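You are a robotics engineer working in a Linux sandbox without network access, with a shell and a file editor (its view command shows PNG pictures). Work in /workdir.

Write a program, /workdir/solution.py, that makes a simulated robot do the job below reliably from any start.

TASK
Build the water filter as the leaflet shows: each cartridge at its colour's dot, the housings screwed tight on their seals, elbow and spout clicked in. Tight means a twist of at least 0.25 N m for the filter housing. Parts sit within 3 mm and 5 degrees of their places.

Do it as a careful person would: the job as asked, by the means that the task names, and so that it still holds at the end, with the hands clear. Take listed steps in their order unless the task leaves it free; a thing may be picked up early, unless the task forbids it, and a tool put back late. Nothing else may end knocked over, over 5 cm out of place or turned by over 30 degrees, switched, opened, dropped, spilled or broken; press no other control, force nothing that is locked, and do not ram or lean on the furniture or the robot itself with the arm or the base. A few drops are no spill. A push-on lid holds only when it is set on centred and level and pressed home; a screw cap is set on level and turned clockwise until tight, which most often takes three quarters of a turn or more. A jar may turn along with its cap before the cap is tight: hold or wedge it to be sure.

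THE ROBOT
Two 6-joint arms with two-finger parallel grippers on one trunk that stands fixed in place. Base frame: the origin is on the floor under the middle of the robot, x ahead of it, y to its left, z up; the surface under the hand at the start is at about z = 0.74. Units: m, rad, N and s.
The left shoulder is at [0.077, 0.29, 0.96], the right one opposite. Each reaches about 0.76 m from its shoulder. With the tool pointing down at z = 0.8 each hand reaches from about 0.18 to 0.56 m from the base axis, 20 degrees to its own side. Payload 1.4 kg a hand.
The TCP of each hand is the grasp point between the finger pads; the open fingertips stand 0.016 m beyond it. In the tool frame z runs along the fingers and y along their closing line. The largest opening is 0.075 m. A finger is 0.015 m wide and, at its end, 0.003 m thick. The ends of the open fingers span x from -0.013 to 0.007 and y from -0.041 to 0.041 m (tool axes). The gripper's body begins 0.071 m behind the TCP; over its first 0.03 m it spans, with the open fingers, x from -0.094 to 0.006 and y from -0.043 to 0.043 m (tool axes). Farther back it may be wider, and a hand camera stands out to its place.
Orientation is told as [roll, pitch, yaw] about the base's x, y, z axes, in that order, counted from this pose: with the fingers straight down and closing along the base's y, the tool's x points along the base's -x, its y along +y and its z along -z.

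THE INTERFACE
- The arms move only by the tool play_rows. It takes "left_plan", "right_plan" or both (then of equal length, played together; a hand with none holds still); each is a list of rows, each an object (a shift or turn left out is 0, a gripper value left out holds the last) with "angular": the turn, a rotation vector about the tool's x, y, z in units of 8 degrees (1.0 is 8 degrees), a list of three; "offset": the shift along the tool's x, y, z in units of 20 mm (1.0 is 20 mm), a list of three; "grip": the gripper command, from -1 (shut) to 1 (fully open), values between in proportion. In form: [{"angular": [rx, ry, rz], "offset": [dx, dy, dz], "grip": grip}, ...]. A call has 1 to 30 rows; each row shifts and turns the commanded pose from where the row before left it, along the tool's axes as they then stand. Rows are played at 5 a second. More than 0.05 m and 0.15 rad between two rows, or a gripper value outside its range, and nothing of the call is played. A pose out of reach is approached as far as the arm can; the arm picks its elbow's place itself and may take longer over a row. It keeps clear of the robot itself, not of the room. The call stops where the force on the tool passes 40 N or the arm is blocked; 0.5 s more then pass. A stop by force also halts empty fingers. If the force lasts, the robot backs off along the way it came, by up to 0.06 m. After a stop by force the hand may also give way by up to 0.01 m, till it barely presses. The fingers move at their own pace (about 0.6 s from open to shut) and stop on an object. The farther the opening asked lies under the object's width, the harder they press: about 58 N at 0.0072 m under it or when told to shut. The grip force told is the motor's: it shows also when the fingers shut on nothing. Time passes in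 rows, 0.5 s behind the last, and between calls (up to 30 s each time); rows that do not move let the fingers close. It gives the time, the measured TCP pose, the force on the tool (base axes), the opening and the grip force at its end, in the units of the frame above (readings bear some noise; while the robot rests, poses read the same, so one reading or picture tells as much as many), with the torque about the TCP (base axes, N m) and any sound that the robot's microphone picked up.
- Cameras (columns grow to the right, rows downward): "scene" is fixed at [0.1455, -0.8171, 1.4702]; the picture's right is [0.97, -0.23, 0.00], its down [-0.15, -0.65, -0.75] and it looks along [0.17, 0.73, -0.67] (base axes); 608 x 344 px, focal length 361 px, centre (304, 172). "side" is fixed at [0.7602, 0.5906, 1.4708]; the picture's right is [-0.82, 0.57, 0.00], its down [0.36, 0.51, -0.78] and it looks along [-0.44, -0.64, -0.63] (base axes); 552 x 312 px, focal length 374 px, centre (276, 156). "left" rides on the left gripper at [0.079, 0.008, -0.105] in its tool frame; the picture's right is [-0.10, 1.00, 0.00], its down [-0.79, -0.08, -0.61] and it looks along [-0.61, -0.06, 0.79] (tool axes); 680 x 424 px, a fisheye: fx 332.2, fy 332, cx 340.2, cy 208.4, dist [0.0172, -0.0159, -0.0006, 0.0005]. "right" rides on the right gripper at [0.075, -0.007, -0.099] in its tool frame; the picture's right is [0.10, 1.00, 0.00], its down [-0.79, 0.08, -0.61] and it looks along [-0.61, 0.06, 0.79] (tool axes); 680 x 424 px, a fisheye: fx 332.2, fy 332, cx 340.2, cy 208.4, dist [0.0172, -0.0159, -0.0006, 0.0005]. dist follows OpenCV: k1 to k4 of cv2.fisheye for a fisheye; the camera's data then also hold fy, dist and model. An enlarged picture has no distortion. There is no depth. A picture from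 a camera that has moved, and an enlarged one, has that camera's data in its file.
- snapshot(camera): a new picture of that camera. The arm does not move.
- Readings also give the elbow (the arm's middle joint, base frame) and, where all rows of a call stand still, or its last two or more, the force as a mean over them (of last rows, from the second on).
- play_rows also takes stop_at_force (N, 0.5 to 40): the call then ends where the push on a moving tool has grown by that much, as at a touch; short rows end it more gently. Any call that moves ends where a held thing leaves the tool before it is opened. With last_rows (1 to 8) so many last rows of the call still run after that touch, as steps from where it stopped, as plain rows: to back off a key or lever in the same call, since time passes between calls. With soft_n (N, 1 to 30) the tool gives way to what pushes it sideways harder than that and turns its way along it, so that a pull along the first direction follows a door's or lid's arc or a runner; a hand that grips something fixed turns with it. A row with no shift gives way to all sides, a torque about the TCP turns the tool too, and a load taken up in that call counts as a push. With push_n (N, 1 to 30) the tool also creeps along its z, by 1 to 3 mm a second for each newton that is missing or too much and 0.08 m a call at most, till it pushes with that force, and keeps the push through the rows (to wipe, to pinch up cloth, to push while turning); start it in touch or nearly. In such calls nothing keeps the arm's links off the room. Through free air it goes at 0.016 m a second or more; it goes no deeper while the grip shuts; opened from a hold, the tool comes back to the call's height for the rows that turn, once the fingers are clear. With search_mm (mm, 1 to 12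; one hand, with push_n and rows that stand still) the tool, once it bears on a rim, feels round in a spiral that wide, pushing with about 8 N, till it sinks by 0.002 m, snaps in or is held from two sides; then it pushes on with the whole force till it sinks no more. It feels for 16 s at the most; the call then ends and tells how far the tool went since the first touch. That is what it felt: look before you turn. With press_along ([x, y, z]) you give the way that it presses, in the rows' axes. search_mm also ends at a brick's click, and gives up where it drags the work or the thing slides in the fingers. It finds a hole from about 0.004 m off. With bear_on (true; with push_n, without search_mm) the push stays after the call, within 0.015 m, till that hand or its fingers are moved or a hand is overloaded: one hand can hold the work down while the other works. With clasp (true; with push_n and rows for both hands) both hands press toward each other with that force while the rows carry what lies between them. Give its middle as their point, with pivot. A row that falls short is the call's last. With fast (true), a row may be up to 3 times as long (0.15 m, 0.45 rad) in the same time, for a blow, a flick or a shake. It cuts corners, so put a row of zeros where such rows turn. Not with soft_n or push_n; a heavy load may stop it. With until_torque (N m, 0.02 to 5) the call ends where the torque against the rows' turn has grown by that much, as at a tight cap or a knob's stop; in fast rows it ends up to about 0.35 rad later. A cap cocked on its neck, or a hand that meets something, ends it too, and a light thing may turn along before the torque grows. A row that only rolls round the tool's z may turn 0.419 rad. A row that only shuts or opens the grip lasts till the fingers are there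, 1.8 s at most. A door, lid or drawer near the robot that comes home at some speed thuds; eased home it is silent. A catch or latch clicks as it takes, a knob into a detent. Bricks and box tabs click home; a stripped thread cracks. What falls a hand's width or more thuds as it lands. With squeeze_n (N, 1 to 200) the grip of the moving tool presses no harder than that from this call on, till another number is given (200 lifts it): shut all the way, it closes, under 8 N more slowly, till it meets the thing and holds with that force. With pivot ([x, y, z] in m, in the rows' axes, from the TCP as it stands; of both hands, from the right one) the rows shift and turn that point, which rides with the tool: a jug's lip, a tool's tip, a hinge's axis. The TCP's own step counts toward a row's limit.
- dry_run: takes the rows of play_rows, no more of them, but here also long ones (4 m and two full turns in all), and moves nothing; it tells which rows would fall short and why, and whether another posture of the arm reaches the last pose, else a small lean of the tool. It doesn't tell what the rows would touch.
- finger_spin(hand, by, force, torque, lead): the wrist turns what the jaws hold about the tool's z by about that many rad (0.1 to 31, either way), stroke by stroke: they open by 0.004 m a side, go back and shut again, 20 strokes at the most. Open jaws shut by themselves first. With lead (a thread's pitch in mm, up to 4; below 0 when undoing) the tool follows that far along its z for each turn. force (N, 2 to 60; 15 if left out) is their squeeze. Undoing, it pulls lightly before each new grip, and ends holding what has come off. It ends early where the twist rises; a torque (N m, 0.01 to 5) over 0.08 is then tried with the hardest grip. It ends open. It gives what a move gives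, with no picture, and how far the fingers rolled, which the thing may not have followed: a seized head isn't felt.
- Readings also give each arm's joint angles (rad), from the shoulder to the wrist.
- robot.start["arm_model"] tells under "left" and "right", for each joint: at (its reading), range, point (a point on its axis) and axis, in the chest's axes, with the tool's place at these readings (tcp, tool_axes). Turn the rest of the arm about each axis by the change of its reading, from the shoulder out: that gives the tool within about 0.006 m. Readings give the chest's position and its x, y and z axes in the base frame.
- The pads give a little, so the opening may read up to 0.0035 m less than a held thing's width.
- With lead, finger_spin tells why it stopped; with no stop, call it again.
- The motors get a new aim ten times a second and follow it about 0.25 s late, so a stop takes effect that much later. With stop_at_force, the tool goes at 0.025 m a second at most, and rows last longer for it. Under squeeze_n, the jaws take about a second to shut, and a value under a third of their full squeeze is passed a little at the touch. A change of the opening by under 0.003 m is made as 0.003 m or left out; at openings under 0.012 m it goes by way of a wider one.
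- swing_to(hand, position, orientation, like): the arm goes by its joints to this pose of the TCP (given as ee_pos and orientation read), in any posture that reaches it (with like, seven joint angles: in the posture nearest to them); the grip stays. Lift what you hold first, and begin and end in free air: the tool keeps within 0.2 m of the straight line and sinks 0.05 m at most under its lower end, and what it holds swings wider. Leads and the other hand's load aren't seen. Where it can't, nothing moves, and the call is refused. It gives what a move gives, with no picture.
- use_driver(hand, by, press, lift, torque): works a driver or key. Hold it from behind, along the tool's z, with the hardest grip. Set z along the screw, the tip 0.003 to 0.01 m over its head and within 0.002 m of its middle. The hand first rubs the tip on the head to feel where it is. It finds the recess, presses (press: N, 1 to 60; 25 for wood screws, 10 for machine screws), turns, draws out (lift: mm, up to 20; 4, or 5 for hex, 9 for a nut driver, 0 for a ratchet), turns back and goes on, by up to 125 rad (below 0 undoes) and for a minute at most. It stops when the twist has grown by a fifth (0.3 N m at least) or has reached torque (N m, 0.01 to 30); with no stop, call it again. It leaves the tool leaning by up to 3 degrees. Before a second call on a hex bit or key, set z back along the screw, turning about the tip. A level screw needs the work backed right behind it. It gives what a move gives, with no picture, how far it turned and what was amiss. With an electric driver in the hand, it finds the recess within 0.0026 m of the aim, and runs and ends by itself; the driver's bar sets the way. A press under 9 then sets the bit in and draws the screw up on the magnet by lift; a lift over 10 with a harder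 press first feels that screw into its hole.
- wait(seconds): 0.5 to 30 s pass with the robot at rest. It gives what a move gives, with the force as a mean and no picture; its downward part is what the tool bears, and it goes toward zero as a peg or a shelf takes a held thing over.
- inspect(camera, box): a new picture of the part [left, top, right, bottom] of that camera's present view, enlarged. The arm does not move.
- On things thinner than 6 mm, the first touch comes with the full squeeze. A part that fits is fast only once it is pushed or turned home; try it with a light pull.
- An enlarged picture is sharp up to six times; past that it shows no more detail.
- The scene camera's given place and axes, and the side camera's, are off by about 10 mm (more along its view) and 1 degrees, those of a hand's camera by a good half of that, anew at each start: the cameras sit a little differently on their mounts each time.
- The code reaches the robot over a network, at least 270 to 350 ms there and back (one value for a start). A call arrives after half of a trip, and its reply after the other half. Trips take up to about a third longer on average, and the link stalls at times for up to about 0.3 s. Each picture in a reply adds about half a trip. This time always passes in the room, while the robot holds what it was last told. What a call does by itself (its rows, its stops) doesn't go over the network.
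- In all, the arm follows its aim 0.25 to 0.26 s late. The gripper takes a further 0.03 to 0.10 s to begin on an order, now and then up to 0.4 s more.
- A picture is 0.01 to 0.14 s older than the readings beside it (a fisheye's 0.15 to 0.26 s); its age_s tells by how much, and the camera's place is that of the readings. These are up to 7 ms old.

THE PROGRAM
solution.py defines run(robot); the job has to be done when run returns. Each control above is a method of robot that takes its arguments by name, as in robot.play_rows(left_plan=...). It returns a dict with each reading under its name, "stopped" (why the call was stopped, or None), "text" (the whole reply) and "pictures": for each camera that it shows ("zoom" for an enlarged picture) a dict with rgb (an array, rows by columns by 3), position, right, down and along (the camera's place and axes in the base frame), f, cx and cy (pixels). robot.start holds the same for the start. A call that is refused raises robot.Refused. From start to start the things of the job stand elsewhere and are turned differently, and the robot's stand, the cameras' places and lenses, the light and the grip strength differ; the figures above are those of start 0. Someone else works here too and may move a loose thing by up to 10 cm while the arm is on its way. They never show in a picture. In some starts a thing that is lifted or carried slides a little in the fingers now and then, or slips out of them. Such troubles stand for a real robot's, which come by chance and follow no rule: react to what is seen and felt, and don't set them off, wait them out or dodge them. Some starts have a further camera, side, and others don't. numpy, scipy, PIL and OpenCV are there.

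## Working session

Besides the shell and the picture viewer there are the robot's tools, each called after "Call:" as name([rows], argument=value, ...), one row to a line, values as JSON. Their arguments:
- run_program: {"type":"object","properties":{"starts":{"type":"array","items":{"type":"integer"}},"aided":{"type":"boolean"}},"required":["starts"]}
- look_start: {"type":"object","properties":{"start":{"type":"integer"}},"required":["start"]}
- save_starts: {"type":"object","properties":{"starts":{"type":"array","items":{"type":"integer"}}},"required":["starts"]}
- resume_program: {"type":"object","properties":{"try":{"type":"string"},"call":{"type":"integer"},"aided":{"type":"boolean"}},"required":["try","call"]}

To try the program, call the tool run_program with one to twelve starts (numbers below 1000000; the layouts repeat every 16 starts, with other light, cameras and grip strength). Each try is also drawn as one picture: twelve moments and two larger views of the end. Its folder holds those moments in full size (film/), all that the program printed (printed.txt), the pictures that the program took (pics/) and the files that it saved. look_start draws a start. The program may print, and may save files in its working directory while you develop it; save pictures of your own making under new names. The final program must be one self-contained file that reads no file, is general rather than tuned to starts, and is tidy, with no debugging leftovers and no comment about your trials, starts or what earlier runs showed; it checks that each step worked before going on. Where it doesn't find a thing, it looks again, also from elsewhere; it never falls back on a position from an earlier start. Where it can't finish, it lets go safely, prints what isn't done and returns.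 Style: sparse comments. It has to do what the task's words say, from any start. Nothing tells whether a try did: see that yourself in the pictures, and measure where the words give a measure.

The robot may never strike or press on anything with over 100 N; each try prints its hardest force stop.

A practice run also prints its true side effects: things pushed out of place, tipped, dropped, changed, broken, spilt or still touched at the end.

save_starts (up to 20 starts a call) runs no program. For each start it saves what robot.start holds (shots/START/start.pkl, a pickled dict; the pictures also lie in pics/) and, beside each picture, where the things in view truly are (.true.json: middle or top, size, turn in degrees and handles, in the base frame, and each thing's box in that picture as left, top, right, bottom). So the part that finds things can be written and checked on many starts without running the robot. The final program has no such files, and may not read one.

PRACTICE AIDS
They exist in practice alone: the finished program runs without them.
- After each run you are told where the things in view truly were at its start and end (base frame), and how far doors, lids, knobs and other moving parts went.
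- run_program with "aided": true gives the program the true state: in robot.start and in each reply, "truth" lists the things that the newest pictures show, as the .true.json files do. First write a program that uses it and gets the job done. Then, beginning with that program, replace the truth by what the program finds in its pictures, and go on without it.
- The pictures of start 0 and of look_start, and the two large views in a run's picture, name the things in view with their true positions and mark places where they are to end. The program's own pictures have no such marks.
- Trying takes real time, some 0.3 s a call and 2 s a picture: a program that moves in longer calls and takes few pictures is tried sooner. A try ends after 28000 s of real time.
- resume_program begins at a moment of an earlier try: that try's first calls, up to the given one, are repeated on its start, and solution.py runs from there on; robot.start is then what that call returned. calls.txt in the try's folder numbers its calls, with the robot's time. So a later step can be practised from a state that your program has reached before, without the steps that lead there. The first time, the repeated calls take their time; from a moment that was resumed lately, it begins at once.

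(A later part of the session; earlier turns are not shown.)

```bash
cd /workdir && cat src/i_see.py src/h_job.py
```

```text
# ---------------------------------------------------------------- keeping track of the things

SEEN_HELD = 0.4
SLIDES = [np.array([far * np.cos(a), 0, far * np.sin(a), 0, turn, 0]) for turn in (0, -0.18, 0.18)
          for far, n in ((0, 1), (0.008, 6), (0.016, 10)) for a in np.arange(n) * 2 * np.pi / n]


class Watch(Cell):
    """Knows where the things of the job are."""

    def __init__(self, robot):
        super().__init__(robot)
        self.base, self.leaflet, self.rest = Base('base'), Leaflet('leaflet'), Rest('wooden rest')
        self.seals = [Seal('seal') for _ in SEATS]
        self.cartridges = [Cartridge('cartridge') for _ in SEATS]
        self.housings = [Housing('housing') for _ in SEATS]
        self.elbow, self.spout = Elbow('elbow'), Spout('spout')
        self.things = [self.base, self.leaflet, *self.cartridges, *self.seals, self.elbow, *self.housings,
                       self.spout, self.rest]
        self.dots = None

    def missing(self):
        return [t for t in self.things if t.T is None]

    def survey(self):
        views = self.scan(WORK_AREA, 16)
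        self.base.T = self.calibrate(views)
        views = self.search(views)
        dots = apply(self.base.T, SEATS * [1, 0, 0] + [0, DOT_Y, PLATE[2]])
        self.dots = colour_names([colour_at(views, dot + ball_ring(0, 0.004, 0, 5)[:, :3]) for dot in dots])
        shades = [colour_at(views, apply(c.T, ball_ring(0.085, 0.0135, 0, 8)[:, :3])) for c in self.cartridges]
        for cartridge, shade in zip(self.cartridges, colour_names(shades)):
            cartridge.name, cartridge.shade = f'{shade} cartridge', shade

    def search(self, views):
        """Looks in these pictures, and then in more, till every thing is found; gives them all."""
        chart = Chart(views)
        for more in (10, 10, 10, 0):
            for kind in dict.fromkeys(type(t) for t in self.missing()):
                self.seek(chart, [t for t in self.missing() if type(t) is kind])
                self.unseen = UNSEEN if self.leaflet.T is None else UNSEEN[:1]
            if not self.missing():
                self.unseen = []
                self.level_seals(chart.views)
                return chart.views
            note('missing', [t.name for t in self.missing()])
            chart.add(self.scan(WORK_AREA, more))
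        raise Trouble('not found: ' + ', '.join(t.name for t in self.missing()))

    def seek(self, chart, wanted):
        kind = wanted[0]
        others = lambda: [t for t in self.things if t.T is not None and not self.holder(t)
                          and {type(t), type(kind)} != {Seal, Rest}]
        free = ~footprint(others(), 0.008) & (chart.X[:, None] > 0.16) & (np.abs(chart.Y) < 0.66)
        if kind is self.leaflet:
            free &= chart.X[:, None] > self.base.T[0, 3]
        doubtful, find = [], locate_near if isinstance(kind, Housing) else locate

        def accept(T):
            thing = wanted.pop(0)
            thing.T = T
            free[footprint([thing], 0.012)] = False

        for score, guess in islice(chart.guesses(kind, free), kind.guesses):
            share, T = locate(kind, chart.views, guess)
            if 0.3 < share <= kind.sure:
                share, T = find(kind, chart.views, T)
            if share > kind.sure and not self.overlaps(kind, T, others()):
                note('found', kind.name, round(share, 2), T[:3, 3])
                accept(T)
            else:
                doubtful.append((score * share, share, T))
            if not wanted:
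                return
        for _, share, T in sorted(doubtful, key=lambda d: -d[0])[:2 + len(wanted)]:
            if wanted and share > 0.3 and not self.overlaps(kind, T, others()):
                share, T = find(kind, self.close_looks(kind, T, 2), T) if isinstance(kind, Part) else (1, T)
                note('close', kind.name, round(share, 2), T[:3, 3])
                if share > kind.sure - 0.15:
                    accept(T)

    def level_seals(self, views):
        """Sets the height of the loose seals by what they lie on."""
        for seal in self.seals:
            x, y, z = apply(inv(self.rest.T), seal.T[:3, 3])
            step = Rest.HIGH * (abs(x) < 0.13 and abs(y) < 0.022) - z
            if abs(step) > 0.001 and not seal.mounted and not self.holder(seal):
                seal.T = locate(seal, views, raised(seal.T, step))[1]

    def overlaps(self, thing, T, others):
        inner = [(T @ solid.T)[:3, 3] for solid in thing.solids] + [apply(T, thing.middle)]
        return any(solid.moved(t.T).distance(np.array(inner)).min() < -0.001 for t in others for solid in t.solids)

    def holder(self, thing):
        return next((arm for arm in self.arms if arm.held is thing), None)

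    def in_sight(self, arm, cameras, points, skip=()):
        """For each camera pose, the share of the points that nothing hides."""
        eyes = cameras[:, :3, 3]
        block_gripper(arm.lens, inv(arm.mount), arm.width)
        p = apply(inv(cameras), points)
        shown = arm.lens.clear(arm.lens.pixel(p), lengths(p))
        arm.lens.blocked[:] = 9
        rays = points[:, None] + unit(eyes[:, None] - points)[:, :, None] * np.arange(0.012, 0.17, 0.012)[:, None]
        other = self.other(arm)
        places, radii = other.balls(other.q, load=np.zeros((0, 4)))
        rays = rays.reshape(-1, *rays.shape[2:])
        zero = np.zeros(rays.shape[1])
        known = [solid for solid in self.solids(skip) if solid not in self.unseen]
        free = np.minimum(solid_gaps(rays, zero, known), ball_gaps(rays, zero, places, radii + 0.002)) > 0
        return (shown & free.reshape(shown.shape)).mean(1)

    def good_view(self, arm, points, skip, unlike=(), near=0.17, far=0.36, low=0.3, alone=False, berth=0.02):
        """The worth and joint angles of a look at these points, from a side unlike those given."""
        middle = points.mean(0)
        q, cameras = self.viewpoints(self.space(arm, alone=alone, berth=berth), middle, near, far, low, 200)
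        if not len(q):
            return 0.0, None
        way = cameras[:, :3, 3] - middle
        worth = self.in_sight(arm, cameras, points, skip) ** 2 * (near / lengths(way)) ** 0.5
        for side in unlike:
            worth *= lengths(np.cross(unit(way), unit(side))) ** 2
        worth *= 1 - 0.15 * np.minimum(joint_length(q - arm.q), 1)
        return worth.max(), q[worth.argmax()]

    def look_from(self, arm, points, skip, views, size):
        """An enlarged picture of these points from another side than those pictures, if there is such a side."""
        at = points.mean(0)
        unlike, near = [view.T[:3, 3] - at for view in views], max(0.17, 1.5 * size)
        for far, low, berth in ((0.36, 0.3, 0.02), (0.55, 0.15, 0.01), (0.55, 0.15, 0.01)):
            worth, q = self.good_view(arm, points, skip, unlike, near, far, low, berth=berth)
            if worth > 0.05:
                with suppress(NoWay, Short):
                    self.go(arm, q, make_way=False)
                    return [self.look(arm, at, size)]
        return []

    def close_looks(self, thing, T, count):
        """Enlarged pictures of what lies at T, from several sides."""
        points, views = thing.spots(T), []
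        for _ in range(count):
            unlike = [view.T[:3, 3] - points.mean(0) for view in views]
            options = [(*self.good_view(arm, points, [thing], unlike, low=0.6, alone=True), arm)
                       for arm in self.arms if not arm.held]
            worth, q, arm = max(options, key=lambda option: option[0])
            if worth > 0:
                views += self.visit([(arm, q)], apply(T, thing.middle), thing.reach + 0.025)
        return views

    def look_over(self, lost):
        """Looks round where a thing was last known to be, and finds it and whatever else has moved there again."""
        last = apply(lost.T, lost.middle)
        distance = lengths((WORK_AREA - last)[:, :2])
        self.park_both()
        self.unseen = UNSEEN[:1]
        views = self.scan(WORK_AREA[distance < distance.min() + 0.2], 8)
        if lost is self.base:
            found = find_base(views)
            self.move_base(self.base.T if found is None else found)
        for thing in self.things[2:]:
            if thing.T is None or self.holder(thing) or thing.fast or thing.mounted and thing is not lost:
                continue
            if thing is lost or sum(shown_points(view, thing.T, thing.outline) > 20 for view in views) > 2:
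                share, T = locate(thing, views, thing.T, 0.003)
                note('look over', thing.name, round(share, 2), twist(inv(thing.T) @ T) * 1e3)
                if share < thing.sure - 0.1:
                    thing.T, thing.mounted = None, False
                elif not thing.mounted:
                    thing.T = T
        self.search(views)

    def move_base(self, T):
        for thing in self.things:
            if thing.mounted:
                thing.T = T @ inv(self.base.T) @ thing.T
        self.base.T = T

    def near(self, point, but=None):
        return [t for t in self.things if t not in (self.base, but) and t.T is not None and norm(t.T[:3, 3] - point) < 0.3]

    def camera_errors(self, views, at, doubt=1.0):
        """A fit without terms: x[:6] is free for a part, x[6:9] moves the base, and six more each picture's camera."""
        base = np.array([0.0015, 0.0015, 0.005]) * doubt
        fit = Fit([], np.r_[[1e-6] * 6, base, np.tile([0.0012] * 3 + [0.004] * 3, len(views))])
        fit.error = lambda x, k: shift(at) @ nudge(x[6 * k + 9:6 * k + 15]) @ shift(-at)
        fit.views, fit.base = views, self.base.T
        return fit

    def register(self, views, at, doubt=1.0):
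        """Such a fit of the base in these pictures."""
        fit, outline = self.camera_errors(views, at, doubt), behind(self.base.outline, self.base.T, self.near(at))
        fit.terms = [(view, outline, lambda x, k=k, view=view: inv(fit.error(x, k) @ view.T) @ fit.base @ flat_move(x[6:9]))
                     for k, view in enumerate(views)]
        if doubt > 1:
            fit.search(20).search(10)
        return fit.search(5).refine((3, 2))

    def adopt(self, fit):
        """Takes over what such a fit says of the base and of the arms."""
        self.move_base(fit.base @ flat_move(fit.x[6:9]))
        for k, view in enumerate(fit.views):
            view.T = fit.error(fit.x, k) @ view.T
        for arm, k in {view.arm: k for k, view in enumerate(fit.views)}.items():
            arm.trim = arm.trim + np.nan_to_num(arm.chain.ik(fit.error(fit.x, k) @ arm.T) - arm.q)

    def sight_base(self, views, at):
        """Such a fit, tried more widely where the base is not where it was."""
        fit = self.register(views, at)
        if fit.share < 0.55:
            wide = self.register(views, at, 6)
            fit = wide if wide.share > fit.share + 0.05 else fit
        note('base', round(fit.share, 2), fit.count, fit.x[6:] * 1e3)
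        if fit.share < 0.4:
            drawfit(fit, 'lostbase')
            raise Lost(self.base)
        return fit

    def gauge(self, arm, views, at=None):
        """Finds how a part sits in the hand, whose own picture is the first; with at, also against the base there.

        Gives the share of the part's outline that was seen.
        """
        part, tool = arm.held, arm.T
        part.T = tool @ inv(arm.grasp)
        known = self.camera_errors(views, tool[:3, 3]) if at is None else self.sight_base(views, at)
        spread = np.array([0.002, 0.0008, 0.002, 0.015, 0.04, 0.015])
        if not part.round:
            spread[3:] = np.maximum(spread[3:], 0.05 * np.abs(arm.grasp[2, :3]))
        outline = behind(part.outline, part.T, self.near(part.T[:3, 3], part) + [self.base])

        def laid(grasp, others):
            held = lambda x: known.error(x, 0) @ tool @ nudge(x[:6]) @ inv(grasp)
            terms = [(view, outline, lambda x, k=k, view=view: inv(known.error(x, k) @ view.T) @ held(x))
                     for k, view in enumerate(views)]
            fit = Fit(terms + others, np.r_[spread, known.spread[6:]], known.x).search(8).search(4).refine((3, 2))
            fit.terms, fit.grasp = terms, grasp @ inv(nudge(fit.x[:6]))
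            return fit.refine([0])

        fit = laid(arm.grasp, known.terms)
        if fit.share < 0.6 or fit.count < 20:
            note('gauge first', round(fit.share, 2), fit.count)
            tried = [laid(arm.grasp @ nudge(slide), []) for slide in SLIDES]
            wide = laid(max(tried, key=lambda each: each.worth).grasp, known.terms)
            fit = wide if wide.worth > 1.1 * fit.worth else fit
        if fit.share < 0.5 and not part.round:
            tried = [laid(turn @ arm.grasp, []) for turn in spin(np.radians(range(0, 360, 8)))]
            swung = laid(max(tried, key=lambda each: each.worth).grasp, known.terms)
            fit = swung if swung.worth > 1.25 * fit.worth else fit
        note('gauge', part.name, round(fit.share, 2), fit.count, twist(inv(fit.grasp) @ arm.grasp) * 1e3, fit.x[6:15] * 1e3)
        drawfit(fit, 'gauge')
        share = fit.share * min(1, fit.count / 30)
        if share >= SEEN_HELD:
            known.x, arm.grasp = fit.x, fit.grasp
        self.adopt(known)
        part.T = arm.T @ inv(arm.grasp)
        return share

    def on_base(self, part, views, seat):
        """The share of a part's outline that these registered pictures show, and its pose."""
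        def laid(T, reach):
            outline = behind(part.outline, T, self.near(T[:3, 3], part) + [self.base], 0.0003)
            fit = Fit([(view, outline, lambda x, view=view: inv(view.T) @ T @ nudge(x)) for view in views], part.give)
            fit.search(reach).refine((3, 2, 2))
            return fit, T @ nudge(fit.x)

        fits = [laid(laid(T, 8)[1], 4) for T in part.standings(views, seat)]
        fit, T = max(fits, key=lambda each: each[0].worth)
        note('on base', part.name, [round(f.share, 2) for f, _ in fits], fit.count, twist(inv(self.base.T) @ T) * 1e3)
        drawfit(fit, 'onbase')
        return fit.share, T


# ---------------------------------------------------------------- looking and getting about

WORK_AREA = np.stack(grid(np.arange(0.18, 0.72, 0.04), np.arange(-0.62, 0.63, 0.04), [TABLE + 0.02]), 1)
UNSEEN = [box([0.15, -1, 0.7], [0.9, 1, 0.865]),
          Solid(shift([0.57, 0, TABLE]) @ spin(0.63, EY) @ shift([0.2, 0, 0.17]), [0.2, 0.6, 0.17])]


class Cell(Rig):
    """The robot among the things that it knows of."""

    def __init__(self, robot):
        super().__init__(robot)
        self.things, self.unseen = [], UNSEEN

    def solids(self, skip=()):
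        known = [t for t in self.things if t.T is not None and t not in skip and all(a.held is not t for a in self.arms)]
        return self.unseen + [s.moved(t.T) for t in known for s in t.solids]

    def parked(self, arm):
        return arm.chain.ik(tool_down([0.27, 0.43 * arm.side, 1.06], 0.4 * arm.side, 0.3))

    def space(self, arm, skip=(), alone=False, berth=0.0, **shape):
        """alone: as it is once the other arm is parked; berth: more room for that arm."""
        other = self.other(arm)
        places, radii = other.balls(self.parked(other) if alone else other.q)
        return Space(arm, self.solids(skip), (places, radii + berth), **shape)

    def go(self, arm, q, make_way=True):
        """Takes the arm through free air to these joint angles."""
        for berth in (0.0, 0.01, 0.02):
            way = self.find_way(arm, q, make_way, berth)
            legs = [np.linspace(a, b, int(joint_length(b - a) / 0.1) + 2)[1:] for a, b in zip(way[:-1], way[1:])]
            with suppress(Short):
                return self.follow(arm, np.vstack([np.vstack([leg, leg[-1]]) for leg in legs]))
            note('short', berth)
        raise Short(f'the {arm.name} arm keeps falling short')

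    def find_way(self, arm, q, make_way, berth):
        space, other = self.space(arm, berth=berth), self.other(arm)
        if np.isnan(q).any():
            raise Trouble(f'a pose is out of reach of the {arm.name} arm')
        if joint_length(q - arm.q) > 0.12:
            arm.trim = np.zeros(6)
        make_way = make_way and joint_length(other.q - self.parked(other)) > 0.03
        in_way = make_way and (berth or arm_gaps(*arm.balls(q), *space.other) < 0.02)
        way = None if in_way else space.route(arm.q, q, self.rng)
        if way is None and make_way:
            self.park(other)
            return self.find_way(arm, q, False, berth)
        for room in (0.008, 0.004):
            way = space.route(arm.q, q, self.rng, room) if way is None else way
        if way is None:
            raise NoWay(f'no free way for the {arm.name} arm')
        return way

    def park(self, arm):
        if joint_length(arm.q - self.parked(arm)) > 0.03:
            self.go(arm, self.parked(arm), make_way=False)

    def make_room(self, arm, tools):
        """Parks the other arm if it is near this one at any of these poses."""
        other = self.other(arm)
        if (arm_gaps(*arm.balls(arm.chain.ik(tools)), *other.balls(other.q)) < 0.015).any():
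            self.park(other)

    def park_both(self):
        for arm in self.arms:
            self.go(arm, self.parked(arm))

    def preset(self, arm, width, squeeze=200):
        """Sets the opening of empty fingers, where nothing is in their way."""
        if self.space(arm, width=width).clearance(arm.q, -0.5)[0] < 0.004:
            self.go(arm, self.parked(arm))
        self.grip(arm, width, squeeze)

    def viewpoints(self, space, targets, near, far, low=0.15, count=250):
        """Joint angles of free poses whose camera looks at one of the targets, and the cameras' poses."""
        arm, rng, n = space.arm, self.rng, 30 * count
        targets = np.atleast_2d(targets)
        up, azimuth = rng.uniform(low, 1, n), rng.uniform(-np.pi, np.pi, n)
        back = np.stack([np.sqrt(1 - up ** 2) * np.cos(azimuth), np.sqrt(1 - up ** 2) * np.sin(azimuth), up], 1)
        eye = targets[rng.integers(len(targets), size=n)] + back * rng.uniform(near, far, (n, 1))
        cameras = frame(-back, rng.normal(size=(n, 3)), eye) @ spin(-0.22, EX)
        q = arm.chain.ik(cameras @ inv(arm.mount))
        keep = np.flatnonzero((arm.chain.margin(q) > 0.06) & (np.abs(q[:, 0]) < 1.4))[:2 * count]
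        keep = keep[space.clearance(q[keep]) > 0.025][:count]
        return q[keep], cameras[keep]

    def scan(self, cells, count, near=0.28, far=0.4):
        """Pictures that show these places, each from several sides."""
        options, shown = [], []
        for arm in self.arms:
            if arm.held:
                continue
            q, cameras = self.viewpoints(self.space(arm, alone=True), cells, near, far, low=0.6)
            block_gripper(arm.lens, inv(arm.mount), OPEN)
            p = apply(inv(cameras), cells)
            depth = lengths(p)
            ray = unit(cameras[:, None, :3, 3] - cells)
            worth = arm.lens.clear(arm.lens.pixel(p), depth) * np.minimum(1, near / depth) ** 2 * ray[..., 2]
            sides = np.maximum(0, 0.35 + ray[..., :2] @ np.array([[1, -1, 0, 0], [0, 0, 1, -1]]))
            options += [(arm, each) for each in q]
            shown.append(worth[..., None] * sides)
        shown, total, chosen = np.concatenate(shown), 0, []
        for _ in range(min(count, len(options))):
            both = total + shown
            best = (np.sqrt(both).sum((1, 2)) + 2 * np.sqrt(both.sum(2)).sum(1)).argmax()
            total, shown[best] = both[best], 0
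            chosen.append(options[best])
        return self.visit(chosen)

    def visit(self, stops, at=None, size=0.1):
        """A picture from each of these (arm, joint angles) that can be got to."""
        views = []
        for arm in self.arms:
            own = [q for a, q in stops if a is arm]
            while own:
                q = own.pop(int(np.argmin([joint_length(q - arm.q) for q in own])))
                with suppress(NoWay, Short):
                    self.go(arm, q)
                    views.append(self.look(arm, at, size))
        return views

    def calibrate(self, views):
        """Finds the base, and learns from its pictures where the hands and their cameras truly are."""
        for arm in self.arms:
            own = [v for v in views if v.arm is arm]
            fit_mount(arm, own[:6])
        base, sightings = None, {}
        for attempt in range(4):
            for view in views:
                view.T = camera_pose(view)
            if base is None:
                base = find_base(views)
            if base is None:
                views += self.scan(WORK_AREA[np.abs(WORK_AREA[:, 1]) < 0.3], 4)
                continue
            base = self.learn(views, sightings, base)
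            wanted = [(arm, q) for arm in self.arms for q in self.new_postures(arm, base, sightings)]
            if not wanted:
                break
            views += self.visit(wanted)
            base = self.learn(views, sightings, base)
        if base is None:
            raise Trouble('the base was not found')
        for view in views:
            view.T = camera_pose(view)
        return base

    def learn(self, views, sightings, base):
        for doubt in (1.0, 0.5):
            for view in views:
                view.T = camera_pose(view)
                if view not in sightings and shown_points(view, base, base_outline) > 70:
                    X, fit = sight_base(view, base, doubt)
                    if fit.share > 0.65 and fit.count > 70:
                        sightings[view] = view, X, fit.info
            base = calibrate(self.arms, list(sightings.values()), base)
        return base

    def new_postures(self, arm, base, sightings):
        """Looks at the base from postures unlike those that it was seen from."""
        known = [view.reading for view in sightings if view.arm is arm]
        if len(known) >= 8:
            return []
        q, _ = self.viewpoints(self.space(arm, alone=True), apply(base, SEATS + EZ * 0.03), 0.2, 0.32, low=0.5)
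        chosen = []
        for _ in range(min(9 - len(known), len(q))):
            apart = lengths((q[:, None] - np.array(known + chosen + [arm.q])) * [1, 1, 1, 1, 1, 0.5])
            chosen.append(q[apart.min(1).argmax()])
        return chosen
```

```bash
cd /workdir && cat src/c_edge.py src/g_map.py
```

```text
# ---------------------------------------------------------------- outlines

ANY = np.zeros(3)
LIGHT = np.ones(3) / 3
DARK = -LIGHT
RED = np.array([0.8, -1.3, 0.5])
GREEN = np.array([-0.6, 1.0, -0.4])
BLUE = np.array([-0.7, -0.3, 1.0])
WOOD = np.array([-0.4, 1.4, -1.0])


class Outline:
    """Edge points of a shape: place, tangent, outward way, and the tint of the inner side.

    Faint edges (of chrome or clear plastic) are known by being the outermost sharp ones.
    """

    def __init__(self, eye):
        self.eye, self.parts, self.solids, self.faint = np.asarray(eye, float), [], [], False

    def add(self, p, tangent, out, tint, keep=True):
        p = np.atleast_2d(p)
        cols = [np.broadcast_to(a, p.shape) for a in (p, tangent, out, tint)]
        keep = np.broadcast_to(keep, len(p))[:, None]
        self.parts.append(np.hstack(cols + [keep, np.full((len(p), 1), self.faint)]))

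    def circle(self, c, r, tint, n=24, axis=EZ, side=None, hole=False):
        """side: 'near' or 'far' keeps the half that does or doesn't face the eye."""
        u = unit(np.cross(axis, EY if abs(axis[1]) < 0.9 else EX))
        a = (np.arange(n)[:, None] + 0.5) * 2 * np.pi / n
        out = np.cos(a) * u + np.sin(a) * np.cross(axis, u)
        p = np.asarray(c) + r * out
        facing = np.sum(unit(self.eye - p) * out, 1)
        keep = {None: True, 'near': facing > 0, 'far': facing <= 0}[side]
        tangent = np.cross(axis, out)
        self.add(p, tangent, -out if hole else out, tint, keep)
        return p, out, facing

    def flanks(self, a, b, r, tint, n=6):
        a, b = np.asarray(a, float), np.asarray(b, float)
        axis = unit(b - a)
        e = self.eye - a
        e = e - axis * (axis @ e)
        c = min(r / (norm(e) + 1e-9), 1.0)
        t = (np.arange(n)[:, None] + 0.5) / n
        for s in (1, -1):
            out = c * unit(e) + s * np.sqrt(1 - c * c) * np.cross(axis, unit(e))
            self.add(a + t * (b - a) + r * out, axis, out, tint, c < 1)

    def rim(self, c, r, axis, tint, n=24, inner=None):
        """The end of a cylinder, axis outward: its outline, and with inner the edge before its face."""
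        axis = np.asarray(axis, float)
        seen = (self.eye - c) @ axis > 0
        p, out, facing = self.circle(c, r, tint, n, axis, 'far' if seen else 'near')
        if not seen:
            self.parts[-1][:, 6:9] = unit(out + axis)
        if inner is not None:
            self.add(p, np.cross(axis, out), out, inner, seen & (facing > 0))

    def lathe(self, foot, profile, tint, n, creases=()):
        """A convex upright body from its rings (radius, height), upward; creases: rings that show before its faces."""
        rings = np.vstack([profile, [0, profile[-1][1]]])
        faces = np.vstack([[0, -1], np.diff(rings, axis=0)[:, ::-1] * [1, -1]])
        for k, (r, z) in enumerate(profile):
            p, out, _ = self.circle(foot + EZ * z, r, tint, n)
            below, above = (unit(a * out + b * EZ) for a, b in faces[k:k + 2])
            sees_below, sees_above = dot(below, self.eye - p) > 0, dot(above, self.eye - p) > 0
            self.parts[-1][:, 6:9], self.parts[-1][:, 12] = unit(below + above), sees_below != sees_above
            if k in creases:
                self.add(p, np.cross(EZ, out), out, ANY, sees_below & sees_above)

    def solid(self, a, b, r):
        self.solids.append((np.asarray(a, float), np.asarray(b, float), r))

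    def table(self):
        rows = np.vstack(self.parts)
        for a, b, r in self.solids:
            rows[hidden(rows[:, :3], self.eye, a, b, r), 12] = 0
        return rows


def hidden(p, eye, a, b, r):
    """Whether the cylinder from a to b lies between the points and the eye."""
    length = norm(b - a)
    axis = (b - a) / length
    o, d = p - a, eye - p
    oz, dz = o @ axis, d @ axis
    o, d = o - oz[:, None] * axis, d - dz[:, None] * axis
    A, B, C = (d * d).sum(1) + 1e-12, (o * d).sum(1), (o * o).sum(1) - r * r
    root = np.sqrt(np.maximum(B * B - A * C, 0))
    dz = np.where(abs(dz) < 1e-9, 1e-9, dz)
    z0, z1 = -oz / dz, (length - oz) / dz
    lo = np.maximum(np.maximum((-B - root) / A, np.minimum(z0, z1)), 0)
    hi = np.minimum(np.minimum((-B + root) / A, np.maximum(z0, z1)), 1)
    return hi - lo > 0.004


def sample(img, uv):
    uv = np.asarray(uv, np.float32)
    flat = uv.reshape(-1, 2)
    pad = -len(flat) % 1024
    grid = np.vstack([flat, np.zeros((pad, 2), np.float32)]).reshape(-1, 1024, 2)
    got = cv2.remap(img, grid[..., 0], grid[..., 1], cv2.INTER_LINEAR, borderMode=cv2.BORDER_REPLICATE)
    return got.reshape(-1, *img.shape[2:])[:len(flat)].reshape(uv.shape[:-1] + img.shape[2:])


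def place_outline(view, X, rows):
    """Pixels and outward normals of an outline whose shape stands at X in the camera's frame."""
    p = apply(X, rows[:, :3])
    uv = view.pixel(p)
    t = unit(view.pixel(p + 1e-4 * rows[:, 3:6] @ X[:3, :3].T) - uv)
    n = np.stack([t[:, 1], -t[:, 0]], 1)
    out = view.pixel(p + 1e-4 * rows[:, 6:9] @ X[:3, :3].T) - uv
    n *= np.where((n * out).sum(1) < 0, -1, 1)[:, None]
    ok = (rows[:, 12] > 0) & (p[:, 2] > 0.02) & view.clear(uv, lengths(p))
    return uv, n, ok


def contrast(step, level, tint):
    """Strength of a colour step (inner minus outer), in the sense that the tint asks for."""
    plain = np.abs(tint).sum(-1) == 0
    return np.where(plain, np.sqrt((step * step).mean(-1)), (step * tint).sum(-1)) / (level + 25)


def edge_peaks(view, uv, n, rows, reach):
    """Edges along each point's normal, in half pixels: their exact shifts, and their worth from 0 to 1."""
    half = int(2 * reach) + 15
    s = np.arange(-half, half + 1) / 2
    t = np.stack([-n[:, 1], n[:, 0]], 1)
    line = uv[:, None] + s[None, :, None] * n[:, None]
    along = (-1.5, 0, 1.5) if view.zoom < 2 else (-3, -1.5, 0, 1.5, 3)
    prof = sum(sample(view.soft, line + k * t[:, None]) for k in along) / len(along)
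    step, s = prof[:, :-4] - prof[:, 4:], s[2:-2]
    level = (prof[:, :-4] + prof[:, 4:]).mean(-1) / 2
    g = contrast(step, level, rows[:, None, 9:12])
    raw, worth = g * (level + 25), 0.8 * ramp(g, 0.015, 0.07) + 0.2 * ramp(g, 0.07, 0.25)
    faint = rows[:, 13] > 0
    if faint.any():
        sharp = raw[faint] - minimum_filter1d(raw[faint], 15, axis=1)
        beyond = np.roll(maximum_filter1d(sharp, 9, axis=1), -9, axis=1)
        noise = 0.5 + 0.6 * view.grain()
        worth[faint] = ramp(sharp / noise, 0.8, 2.5) * (1 - 0.7 * ramp(beyond / (noise + 0.15 * sharp), 1, 2))
    a, b, c = raw[:, 11:-13], raw[:, 12:-12], raw[:, 13:-11]
    fine = np.clip(0.5 * (a - c) / np.minimum(a - 2 * b + c, -1e-6), -0.5, 0.5)
    return s[12:-12] + 0.5 * fine, worth[:, 12:-12] * (b >= a) * (b >= c)


def best_edges(shifts, worth, expected, reach):
    i = (worth * np.exp(-0.7 * ((shifts - expected) / reach) ** 2)).argmax(1)
    return shifts[np.arange(len(i)), i], worth[np.arange(len(i)), i]


def best_motion(worth, J, reach, rng):
    """The parameter step, in prior deviations, under which most points come to lie on edges."""
    _, size, ways = np.linalg.svd(J / np.sqrt(len(J)), full_matrices=False)
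    ways, size = ways[size > 0.15], size[size > 0.15]
    moves, index = (2 * J @ ways.T).astype(np.float32), np.arange(len(J))
    width = worth.shape[1]
    mean, root = np.zeros(len(ways)), np.diag(np.minimum(1, 0.5 * reach / size))
    for blur in np.geomspace(max(reach / 6, 1), 0.7, 6):
        near = np.exp(-0.5 * (np.arange(-int(5 * blur), int(5 * blur) + 1) / (2 * blur)) ** 2)
        padded = np.pad(worth, ((0, 0), (len(near) // 2,) * 2)).astype(np.float32)
        table = np.max([padded[:, k:k + width] * w for k, w in enumerate(near)], 0)
        table[:, [0, -1]] = 0
        u = mean + rng.normal(size=(700, len(ways))) @ root.T
        at = np.clip(u.astype(np.float32) @ moves.T + width / 2, 0, width - 1).astype(int)
        best = u[np.argsort(0.004 * dot(u, u) - table[index, at].mean(1))[:25]]
        mean = best[:12].mean(0)
        root = np.linalg.cholesky(np.atleast_2d(np.cov(best.T)) + np.diag(np.minimum(0.4 * blur / size, 0.3) ** 2))
    return best[:3].mean(0) @ ways


def edge_scores(view, uv, n, tint, blur):
    """How well each outline point lies on an edge, from 0 to 1."""
    gx, gy, level = view.slopes(blur)
    step = -(sample(gx, uv) * n[..., :1] + sample(gy, uv) * n[..., 1:])
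    return np.clip(contrast(step, sample(level, uv), tint), -0.05, 0.15) / 0.15


class Fit:
    """Parameters x that lay outlines on pictures.

    terms: (view, outline for an eye, the shape's pose in the camera's frame for x);
    spread: the prior deviation of each parameter from zero.
    """

    def __init__(self, terms, spread, x=None):
        self.terms, self.spread = terms, np.asarray(spread, float)
        self.x = np.zeros(len(self.spread)) if x is None else np.array(x, float)
        self.info = np.zeros((len(self.x),) * 2)
        self.share, self.count = 0.0, 0

    def outlines(self):
        for view, shape, place in self.terms:
            X = place(self.x)
            rows = shape(inv(X)[:3, 3])
            uv, n, ok = place_outline(view, X, rows)
            yield view, place, rows[ok], uv[ok], n[ok]

    def misses(self, view, place, p, uv, n):
        """How far points lie beyond their marks, and how that changes with the parameters."""
        h = np.minimum(self.spread, 0.01) * 0.01
        X = np.array([place(self.x + d) for d in np.vstack([0 * h, np.diag(h)])])
        r = dot(view.pixel(apply(X, p)) - uv, n)
        return r[0], (r[1:] - r[0]).T / h

    def solve(self, marks, scale, move=True):
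        r, J = (np.concatenate(each) for each in zip(*(self.misses(*mark[:-1]) for mark in marks)))
        weight = np.concatenate([mark[-1] for mark in marks])
        dx = np.zeros_like(self.x)
        for s in scale * np.array([2.0, 1.5, 1.0, 1.0, 1.0, 1.0] * move):
            w = weight / (1 + ((r + J @ dx) / s) ** 2) ** 2 / 1.5 ** 2
            self.info = J.T @ (J * w[:, None])
            dx = -np.linalg.solve(self.info + np.diag(self.spread ** -2), J.T @ (w * r) + self.x / self.spread ** 2)
        self.x = self.x + dx
        return r + J @ dx, weight

    def coarse(self, reach, blur=2.0, together=False):
        """Shifts the outline over each picture to where it lies on the most edges."""
        s = np.arange(-reach, reach + 1e-6, blur)
        shifts = np.stack(grid(s, s), 1)
        seen = [item for item in self.outlines() if len(item[2]) >= 8]
        scores = [edge_scores(view, uv + view.zoom * shifts[:, None], n, rows[:, 9:12], blur * view.zoom).mean(1)
                  * (1 - 0.2 * dot(shifts, shifts) / reach ** 2) for view, _, rows, uv, n in seen]
        if together:
            scores = [np.mean(scores, 0)] * len(seen)
        if seen:
            self.solve([(view, place, rows[:, :3], uv + view.zoom * shifts[score.argmax()], n, np.ones(len(rows)))
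                        for (view, place, rows, uv, n), score in zip(seen, scores)], 3.0)
        return self

    def search(self, reach):
        """Tries many poses in each picture, up to about this many pixels off."""
        marks, rng = [], np.random.default_rng(0)
        for view, place, rows, uv, n in self.outlines():
            if len(rows) >= 8:
                shifts, worth = edge_peaks(view, uv, n, rows, reach * view.zoom)
                J = self.misses(view, place, rows[:, :3], uv, n)[1] * self.spread
                expected = J @ best_motion(worth, J, reach * view.zoom, rng)
                d, weight = best_edges(shifts, worth, expected[:, None], 1.5)
                marks.append((view, place, rows[:, :3], uv + d[:, None] * n, n, weight * (np.abs(d - expected) < 3)))
        if marks:
            self.solve(marks, 0.5 * reach)
            self.solve(marks, 2.0)
        return self

    def marks(self, reach):
        for view, place, rows, uv, n in self.outlines():
            if len(rows) >= 4:
                far = reach * view.zoom ** 0.5
                d, weight = best_edges(*edge_peaks(view, uv, n, rows, far), 0, far)
                yield view, place, rows[:, :3], uv + d[:, None] * n, n, weight

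    def refine(self, reaches=(6, 4, 3, 2, 2)):
        """Draws the outlines onto the nearest edges; a last reach of 0 only counts the points that lie on one."""
        self.share, self.count = 0.0, 0
        for reach in reaches:
            marks = list(self.marks(reach or 2))
            if not marks:
                return self
            r, weight = self.solve(marks, max(0.3 * reach, 0.7), reach > 0)
        self.count = len(r)
        self.share = float(np.mean(np.minimum(2 * weight, 1) * (np.abs(r) < 1.2)))
        return self

    @property
    def worth(self):
        return self.share * self.count ** 0.25


# ---------------------------------------------------------------- finding things on the table

# Each colour: its tint against the table's, and the range in which that begins to count.
COLOURS = {'red': (RED, 0.2, 0.6), 'blue': (BLUE, 0.2, 0.6), 'wood': (WOOD, 0.05, 0.3),
           'clear': (BLUE, -0.04, 0.12)}


class Chart:
    """Level maps of the work area, put together from several pictures."""
    STEP, LEVELS = 0.003, TABLE + np.array([0.002, 0.01, 0.02, 0.028, 0.098, 0.114])
    X, Y = np.arange(0.09, 0.84, STEP), np.arange(-0.72, 0.72, STEP)

    def __init__(self, views):
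        self.views = []
        self.sums = np.zeros((len(self.LEVELS), len(self.X), len(self.Y), 3 + len(COLOURS)), np.float32)
        self.add(views)

    def add(self, views):
        for view in views:
            uv, weight = self.cells(view, TABLE)
            light = np.log(sample(view.soft, uv) + 8)[weight > 0.1]
            view.table = np.median(light, 0) if len(light) > 200 else np.log(np.median(view.soft, (0, 1)) + 8)
            edges = view.edges()
            for z, sums in zip(self.LEVELS, self.sums):
                uv, weight = self.cells(view, z, 1)
                shown = weight > 0
                if shown.any():
                    a, b = (unit(np.gradient(uv, axis=k)[shown]) for k in (0, 1))
                    xx, xy, yy = sample(edges, uv[shown]).T
                    form = lambda a, b: (xx * a[:, 0] * b[:, 0] + yy * a[:, 1] * b[:, 1]
                                         + xy * (a[:, 0] * b[:, 1] + a[:, 1] * b[:, 0]))
                    colour = np.log(sample(view.soft, uv[shown]) + 8) - view.table
                    maps = [np.ones(len(a)), form(a, a) - form(b, b), 2 * form(a, b)]
                    maps += [ramp(colour @ tint, low, high) for tint, low, high in COLOURS.values()]
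                    sums[shown] += (np.array(maps) * weight[shown]).T
            self.views.append(view)

    def cells(self, view, z, every=6):
        x, y = self.X[::every], self.Y[::every]
        world = np.stack(np.broadcast_arrays(x[:, None], y, z), -1)
        p = apply(inv(view.T), world)
        depth = lengths(p)
        uv = view.pixel(p)
        steep = (view.T[2, 3] - z) / depth
        return uv, view.clear(uv, depth) * np.minimum(1, 0.35 / depth) ** 2 * np.clip(2 * steep - 0.6, 0, 1)

    def layer(self, level, name):
        """The pictures' mean at a level: of the direction of edges (as a doubled angle), or of a colour."""
        sums = self.sums[level]
        return sums[..., 1 + ['cos', 'sin', *COLOURS].index(name)] / (sums[..., 0] + 0.15)

    def match(self, thing, T):
        """For each cell: how well the maps agree with the thing standing there as T has it at the origin."""
        rows = thing.outline(apply(inv(T), [0, 0, 3.0]))
        p, t = apply(T, rows[:, :3]), rows[:, 3:6] @ T[:3, :3].T
        level = np.abs(self.LEVELS - np.median(p[rows[:, 12] > 0, 2])).argmin()
        keep = (rows[:, 12] > 0) & (np.abs(p[:, 2] - self.LEVELS[level]) < 0.022)
        n = int(thing.reach / self.STEP) + 8
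        at, angle = tuple(np.round(p[keep, :2].T / self.STEP).astype(int) + n), 2 * np.arctan2(t[keep, 1], t[keep, 0])
        fit = lambda name, kernel: cv2.filter2D(self.layer(level, name), -1, kernel.astype(np.float32),
                                                borderType=cv2.BORDER_CONSTANT)
        cos, sin = np.zeros((2, 2 * n + 1, 2 * n + 1))
        np.add.at(cos, at, -np.cos(angle) / len(angle))
        np.add.at(sin, at, -np.sin(angle) / len(angle))
        score = fit('cos', cos) + fit('sin', sin)
        if not thing.colour:
            return score
        s = np.arange(-n, n + 1) * self.STEP
        cells = np.stack(np.broadcast_arrays(s[:, None], s, apply(T, thing.middle)[2]), -1)
        d = np.min([solid.moved(T).distance(cells) for solid in thing.coloured], 0)
        core, ring, side = d < 0.001, (d > 0.004) & (d < 0.018), cells[..., :2] @ unit(T[:2, 0])
        around = np.maximum(*[fit(thing.colour, half / half.sum()) for half in (ring & (side > 0), ring & (side < 0))])
        return np.maximum(fit(thing.colour, core / core.sum()) - around + 0.03, 0) * np.maximum(score + 0.15, 0)

    def guesses(self, thing, free=None):
        """The likeliest poses of a thing, best first; the cells that are free may change on the way."""
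        poses, best = [], np.zeros((len(thing.rests), len(self.X), len(self.Y)))
        index = best.astype(int)
        for n, (rest, turn) in enumerate(thing.rests):
            poses.append(spin(np.linspace(-turn, turn, int(2 * turn * thing.reach / 0.006) + 1)) @ rest)
            for k, T in enumerate(poses[-1]):
                score = self.match(thing, T)
                index[n][score > best[n]], best[n] = k, np.maximum(score, best[n])
        while True:
            if free is not None:
                best *= free
            k, i, j = np.unravel_index(best.argmax(), best.shape)
            yield float(best[k, i, j]), shift([self.X[i], self.Y[j], 0]) @ poses[k][index[k][i, j]]
            best[k, np.hypot(self.X[:, None] - self.X[i], self.Y - self.Y[j]) < min(0.7 * thing.reach + 0.01, 0.06)] = 0


def shown_points(view, T, outline):
    X = inv(view.T) @ T
    return place_outline(view, X, outline(inv(X)[:3, 3]))[2].sum() * min(1, 0.3 / norm(X[:3, 3]))


def find_base(views):
    """The base's pose as one of the pictures has it, or None."""
    best = 0.5, None
    guesses = islice(Chart(views).guesses(Base('base')), 4)
    for guess in [T @ spin(flip) for _, T in guesses for flip in (0, np.pi)]:
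        for view in sorted(views, key=lambda v: -shown_points(v, guess, base_outline))[:3]:
            for yaw in (0, -0.08, 0.08):
                X, fit = sight_base(view, guess @ spin(yaw))
                if fit.count > 100 and fit.share > best[0]:
                    T = view.T @ X
                    best = fit.share, shift([*T[:2, 3], TABLE]) @ spin(np.arctan2(T[1, 0], T[0, 0]))
        if best[0] > 0.8:
            break
    return best[1]


def sight(thing, view, T, spread):
    """A fit of one picture that moves a lying thing along the table; the rest is the camera's error."""
    middle = shift(apply(T, thing.middle))
    before, after = inv(view.T) @ middle, inv(middle) @ T
    fit = Fit([(view, thing.outline, lambda x: before @ nudge(x) @ after)],
              [spread, spread, 0.0012, 0.006, 0.006, min(spread / thing.reach, 0.15)])
    reach = np.clip(2.5 * spread * 332 / norm(before[:3, 3]), 4, 16)
    return fit.search(reach).search(reach / 2).refine((2, 2))


def locate(thing, views, T, spread=0.005, most=4):
    """How well the pictures show a thing that lies about at T, and where they have it."""
    shown = np.array([shown_points(view, T, thing.outline) for view in views])
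    best = [views[k] for k in np.argsort(-shown)[:most] if shown[k] > max(0.4 * shown.max(), 8)]
    if not best:
        return 0.0, T
    for _ in range(3):
        fits = [sight(thing, view, T, spread) for view in best]
        x, share = np.array([fit.x for fit in fits]), np.array([fit.share for fit in fits])
        agree = np.ones(len(fits))
        for _ in range(3):
            weight = share ** 4 * agree + 1e-9
            mean = weight @ x / weight.sum()
            agree = 1 / (1 + (lengths((x - mean) * [1, 1, 0, 0, 0, thing.reach]) / 0.006) ** 4)
        middle = shift(apply(T, thing.middle))
        T = middle @ flat_move(mean[[0, 1, 5]]) @ inv(middle) @ T
        if norm(mean * [1, 1, 0, 0, 0, thing.reach]) < 0.6 * spread:
            break
    return float(np.mean(share * agree)), T


def locate_near(thing, views, T):
    """The same, where the thing may lie a little way off T or the other way round."""
    middle, lies = shift(apply(T, thing.middle)), abs(T[2, 2]) < 0.5
    along = thing.reach * unit(T[:3, 2 if lies else 0] * [1, 1, 0])
    moves = [shift(far * along) @ spin(turn, EZ if lies else EX) for turn in (0, np.pi) for far in (0, -0.25, 0.25)]
    return max((locate(thing, views, middle @ move @ inv(middle) @ T) for move in moves), key=lambda found: found[0])


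def red_ring(views, T, points):
    """The pose near T in which these points of a ring fall on red in all the pictures."""
    rng, maps = np.random.default_rng(0), []
    for view in views:
        red = np.log(view.soft + 8) @ np.float32(RED)
        maps.append(cv2.distanceTransform(np.uint8(red < np.median(red) + 0.35), cv2.DIST_L2, 3) / view.f[0])
    x = rng.normal(size=(4000, 6)) * [0.008, 0.008, 0.006, 0.25, 0.25, 0]
    for far in np.geomspace(0.005, 0.0015, 6):
        poses, cost = T @ pose(rot(x[:, 3:]), x[:, :3]), 0
        for view, distances in zip(views, maps):
            p = apply(inv(view.T) @ poses, points)
            uv, depth = view.pixel(p), lengths(p)
            cost += np.where(view.clear(uv, depth), np.minimum(sample(distances, uv) * depth / far, 1), 0.5).mean(1)
        best = x[np.argsort(cost)[:30]]
        x = np.vstack([best, best[rng.integers(30, size=1500)] + rng.normal(size=(1500, 6)) * far * [0.4, 0.4, 0.4, 15, 15, 0]])
    return T @ nudge(best[0])


def colour_at(views, points):
    """The middling colour of these points against the table's."""
    seen = [np.zeros((1, 3))]
    for view in views:
        p = apply(inv(view.T), points)
        uv, depth = view.pixel(p), lengths(p)
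        ok = view.clear(uv, depth) & (depth < 0.5)
        if ok.any():
            seen.append(np.log(sample(view.soft, uv[ok]) + 8) - view.table)
    return np.median(np.vstack(seen), 0)


def colour_names(colours):
    """Which of three colours is the green, the white and the black one."""
    green = int(np.argmax([c @ GREEN for c in colours]))
    white = max((k for k in range(3) if k != green), key=lambda k: colours[k].sum())
    return ['green' if k == green else 'white' if k == white else 'black' for k in range(3)]


def footprint(things, margin=0.0):
    """The cells of a chart that these things stand on."""
    cells = np.stack(np.broadcast_arrays(Chart.X[:, None], Chart.Y, TABLE + 0.004), -1)
    taken = np.zeros(cells.shape[:2], bool)
    for thing in things:
        for solid in thing.solids:
            solid = solid.moved(thing.T)
            cells[..., 2] = solid.T[2, 3]
            taken |= solid.distance(cells) < margin
    return taken


def behind(outline, T, things, grow=0.001):
    """The outline of a thing at T, less what these things hide."""
    rods = [solid.moved(inv(T) @ thing.T) for thing in things for solid in thing.solids if len(solid.half) == 2]

    def shape(eye):
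        rows = outline(eye)
        for solid in rods:
            a, b = apply(solid.T, [-EZ * solid.half[1], EZ * solid.half[1]])
            rows[hidden(rows[:, :3], eye, a, b, solid.half[0] + grow), 12] = 0
        return rows
    return shape
```

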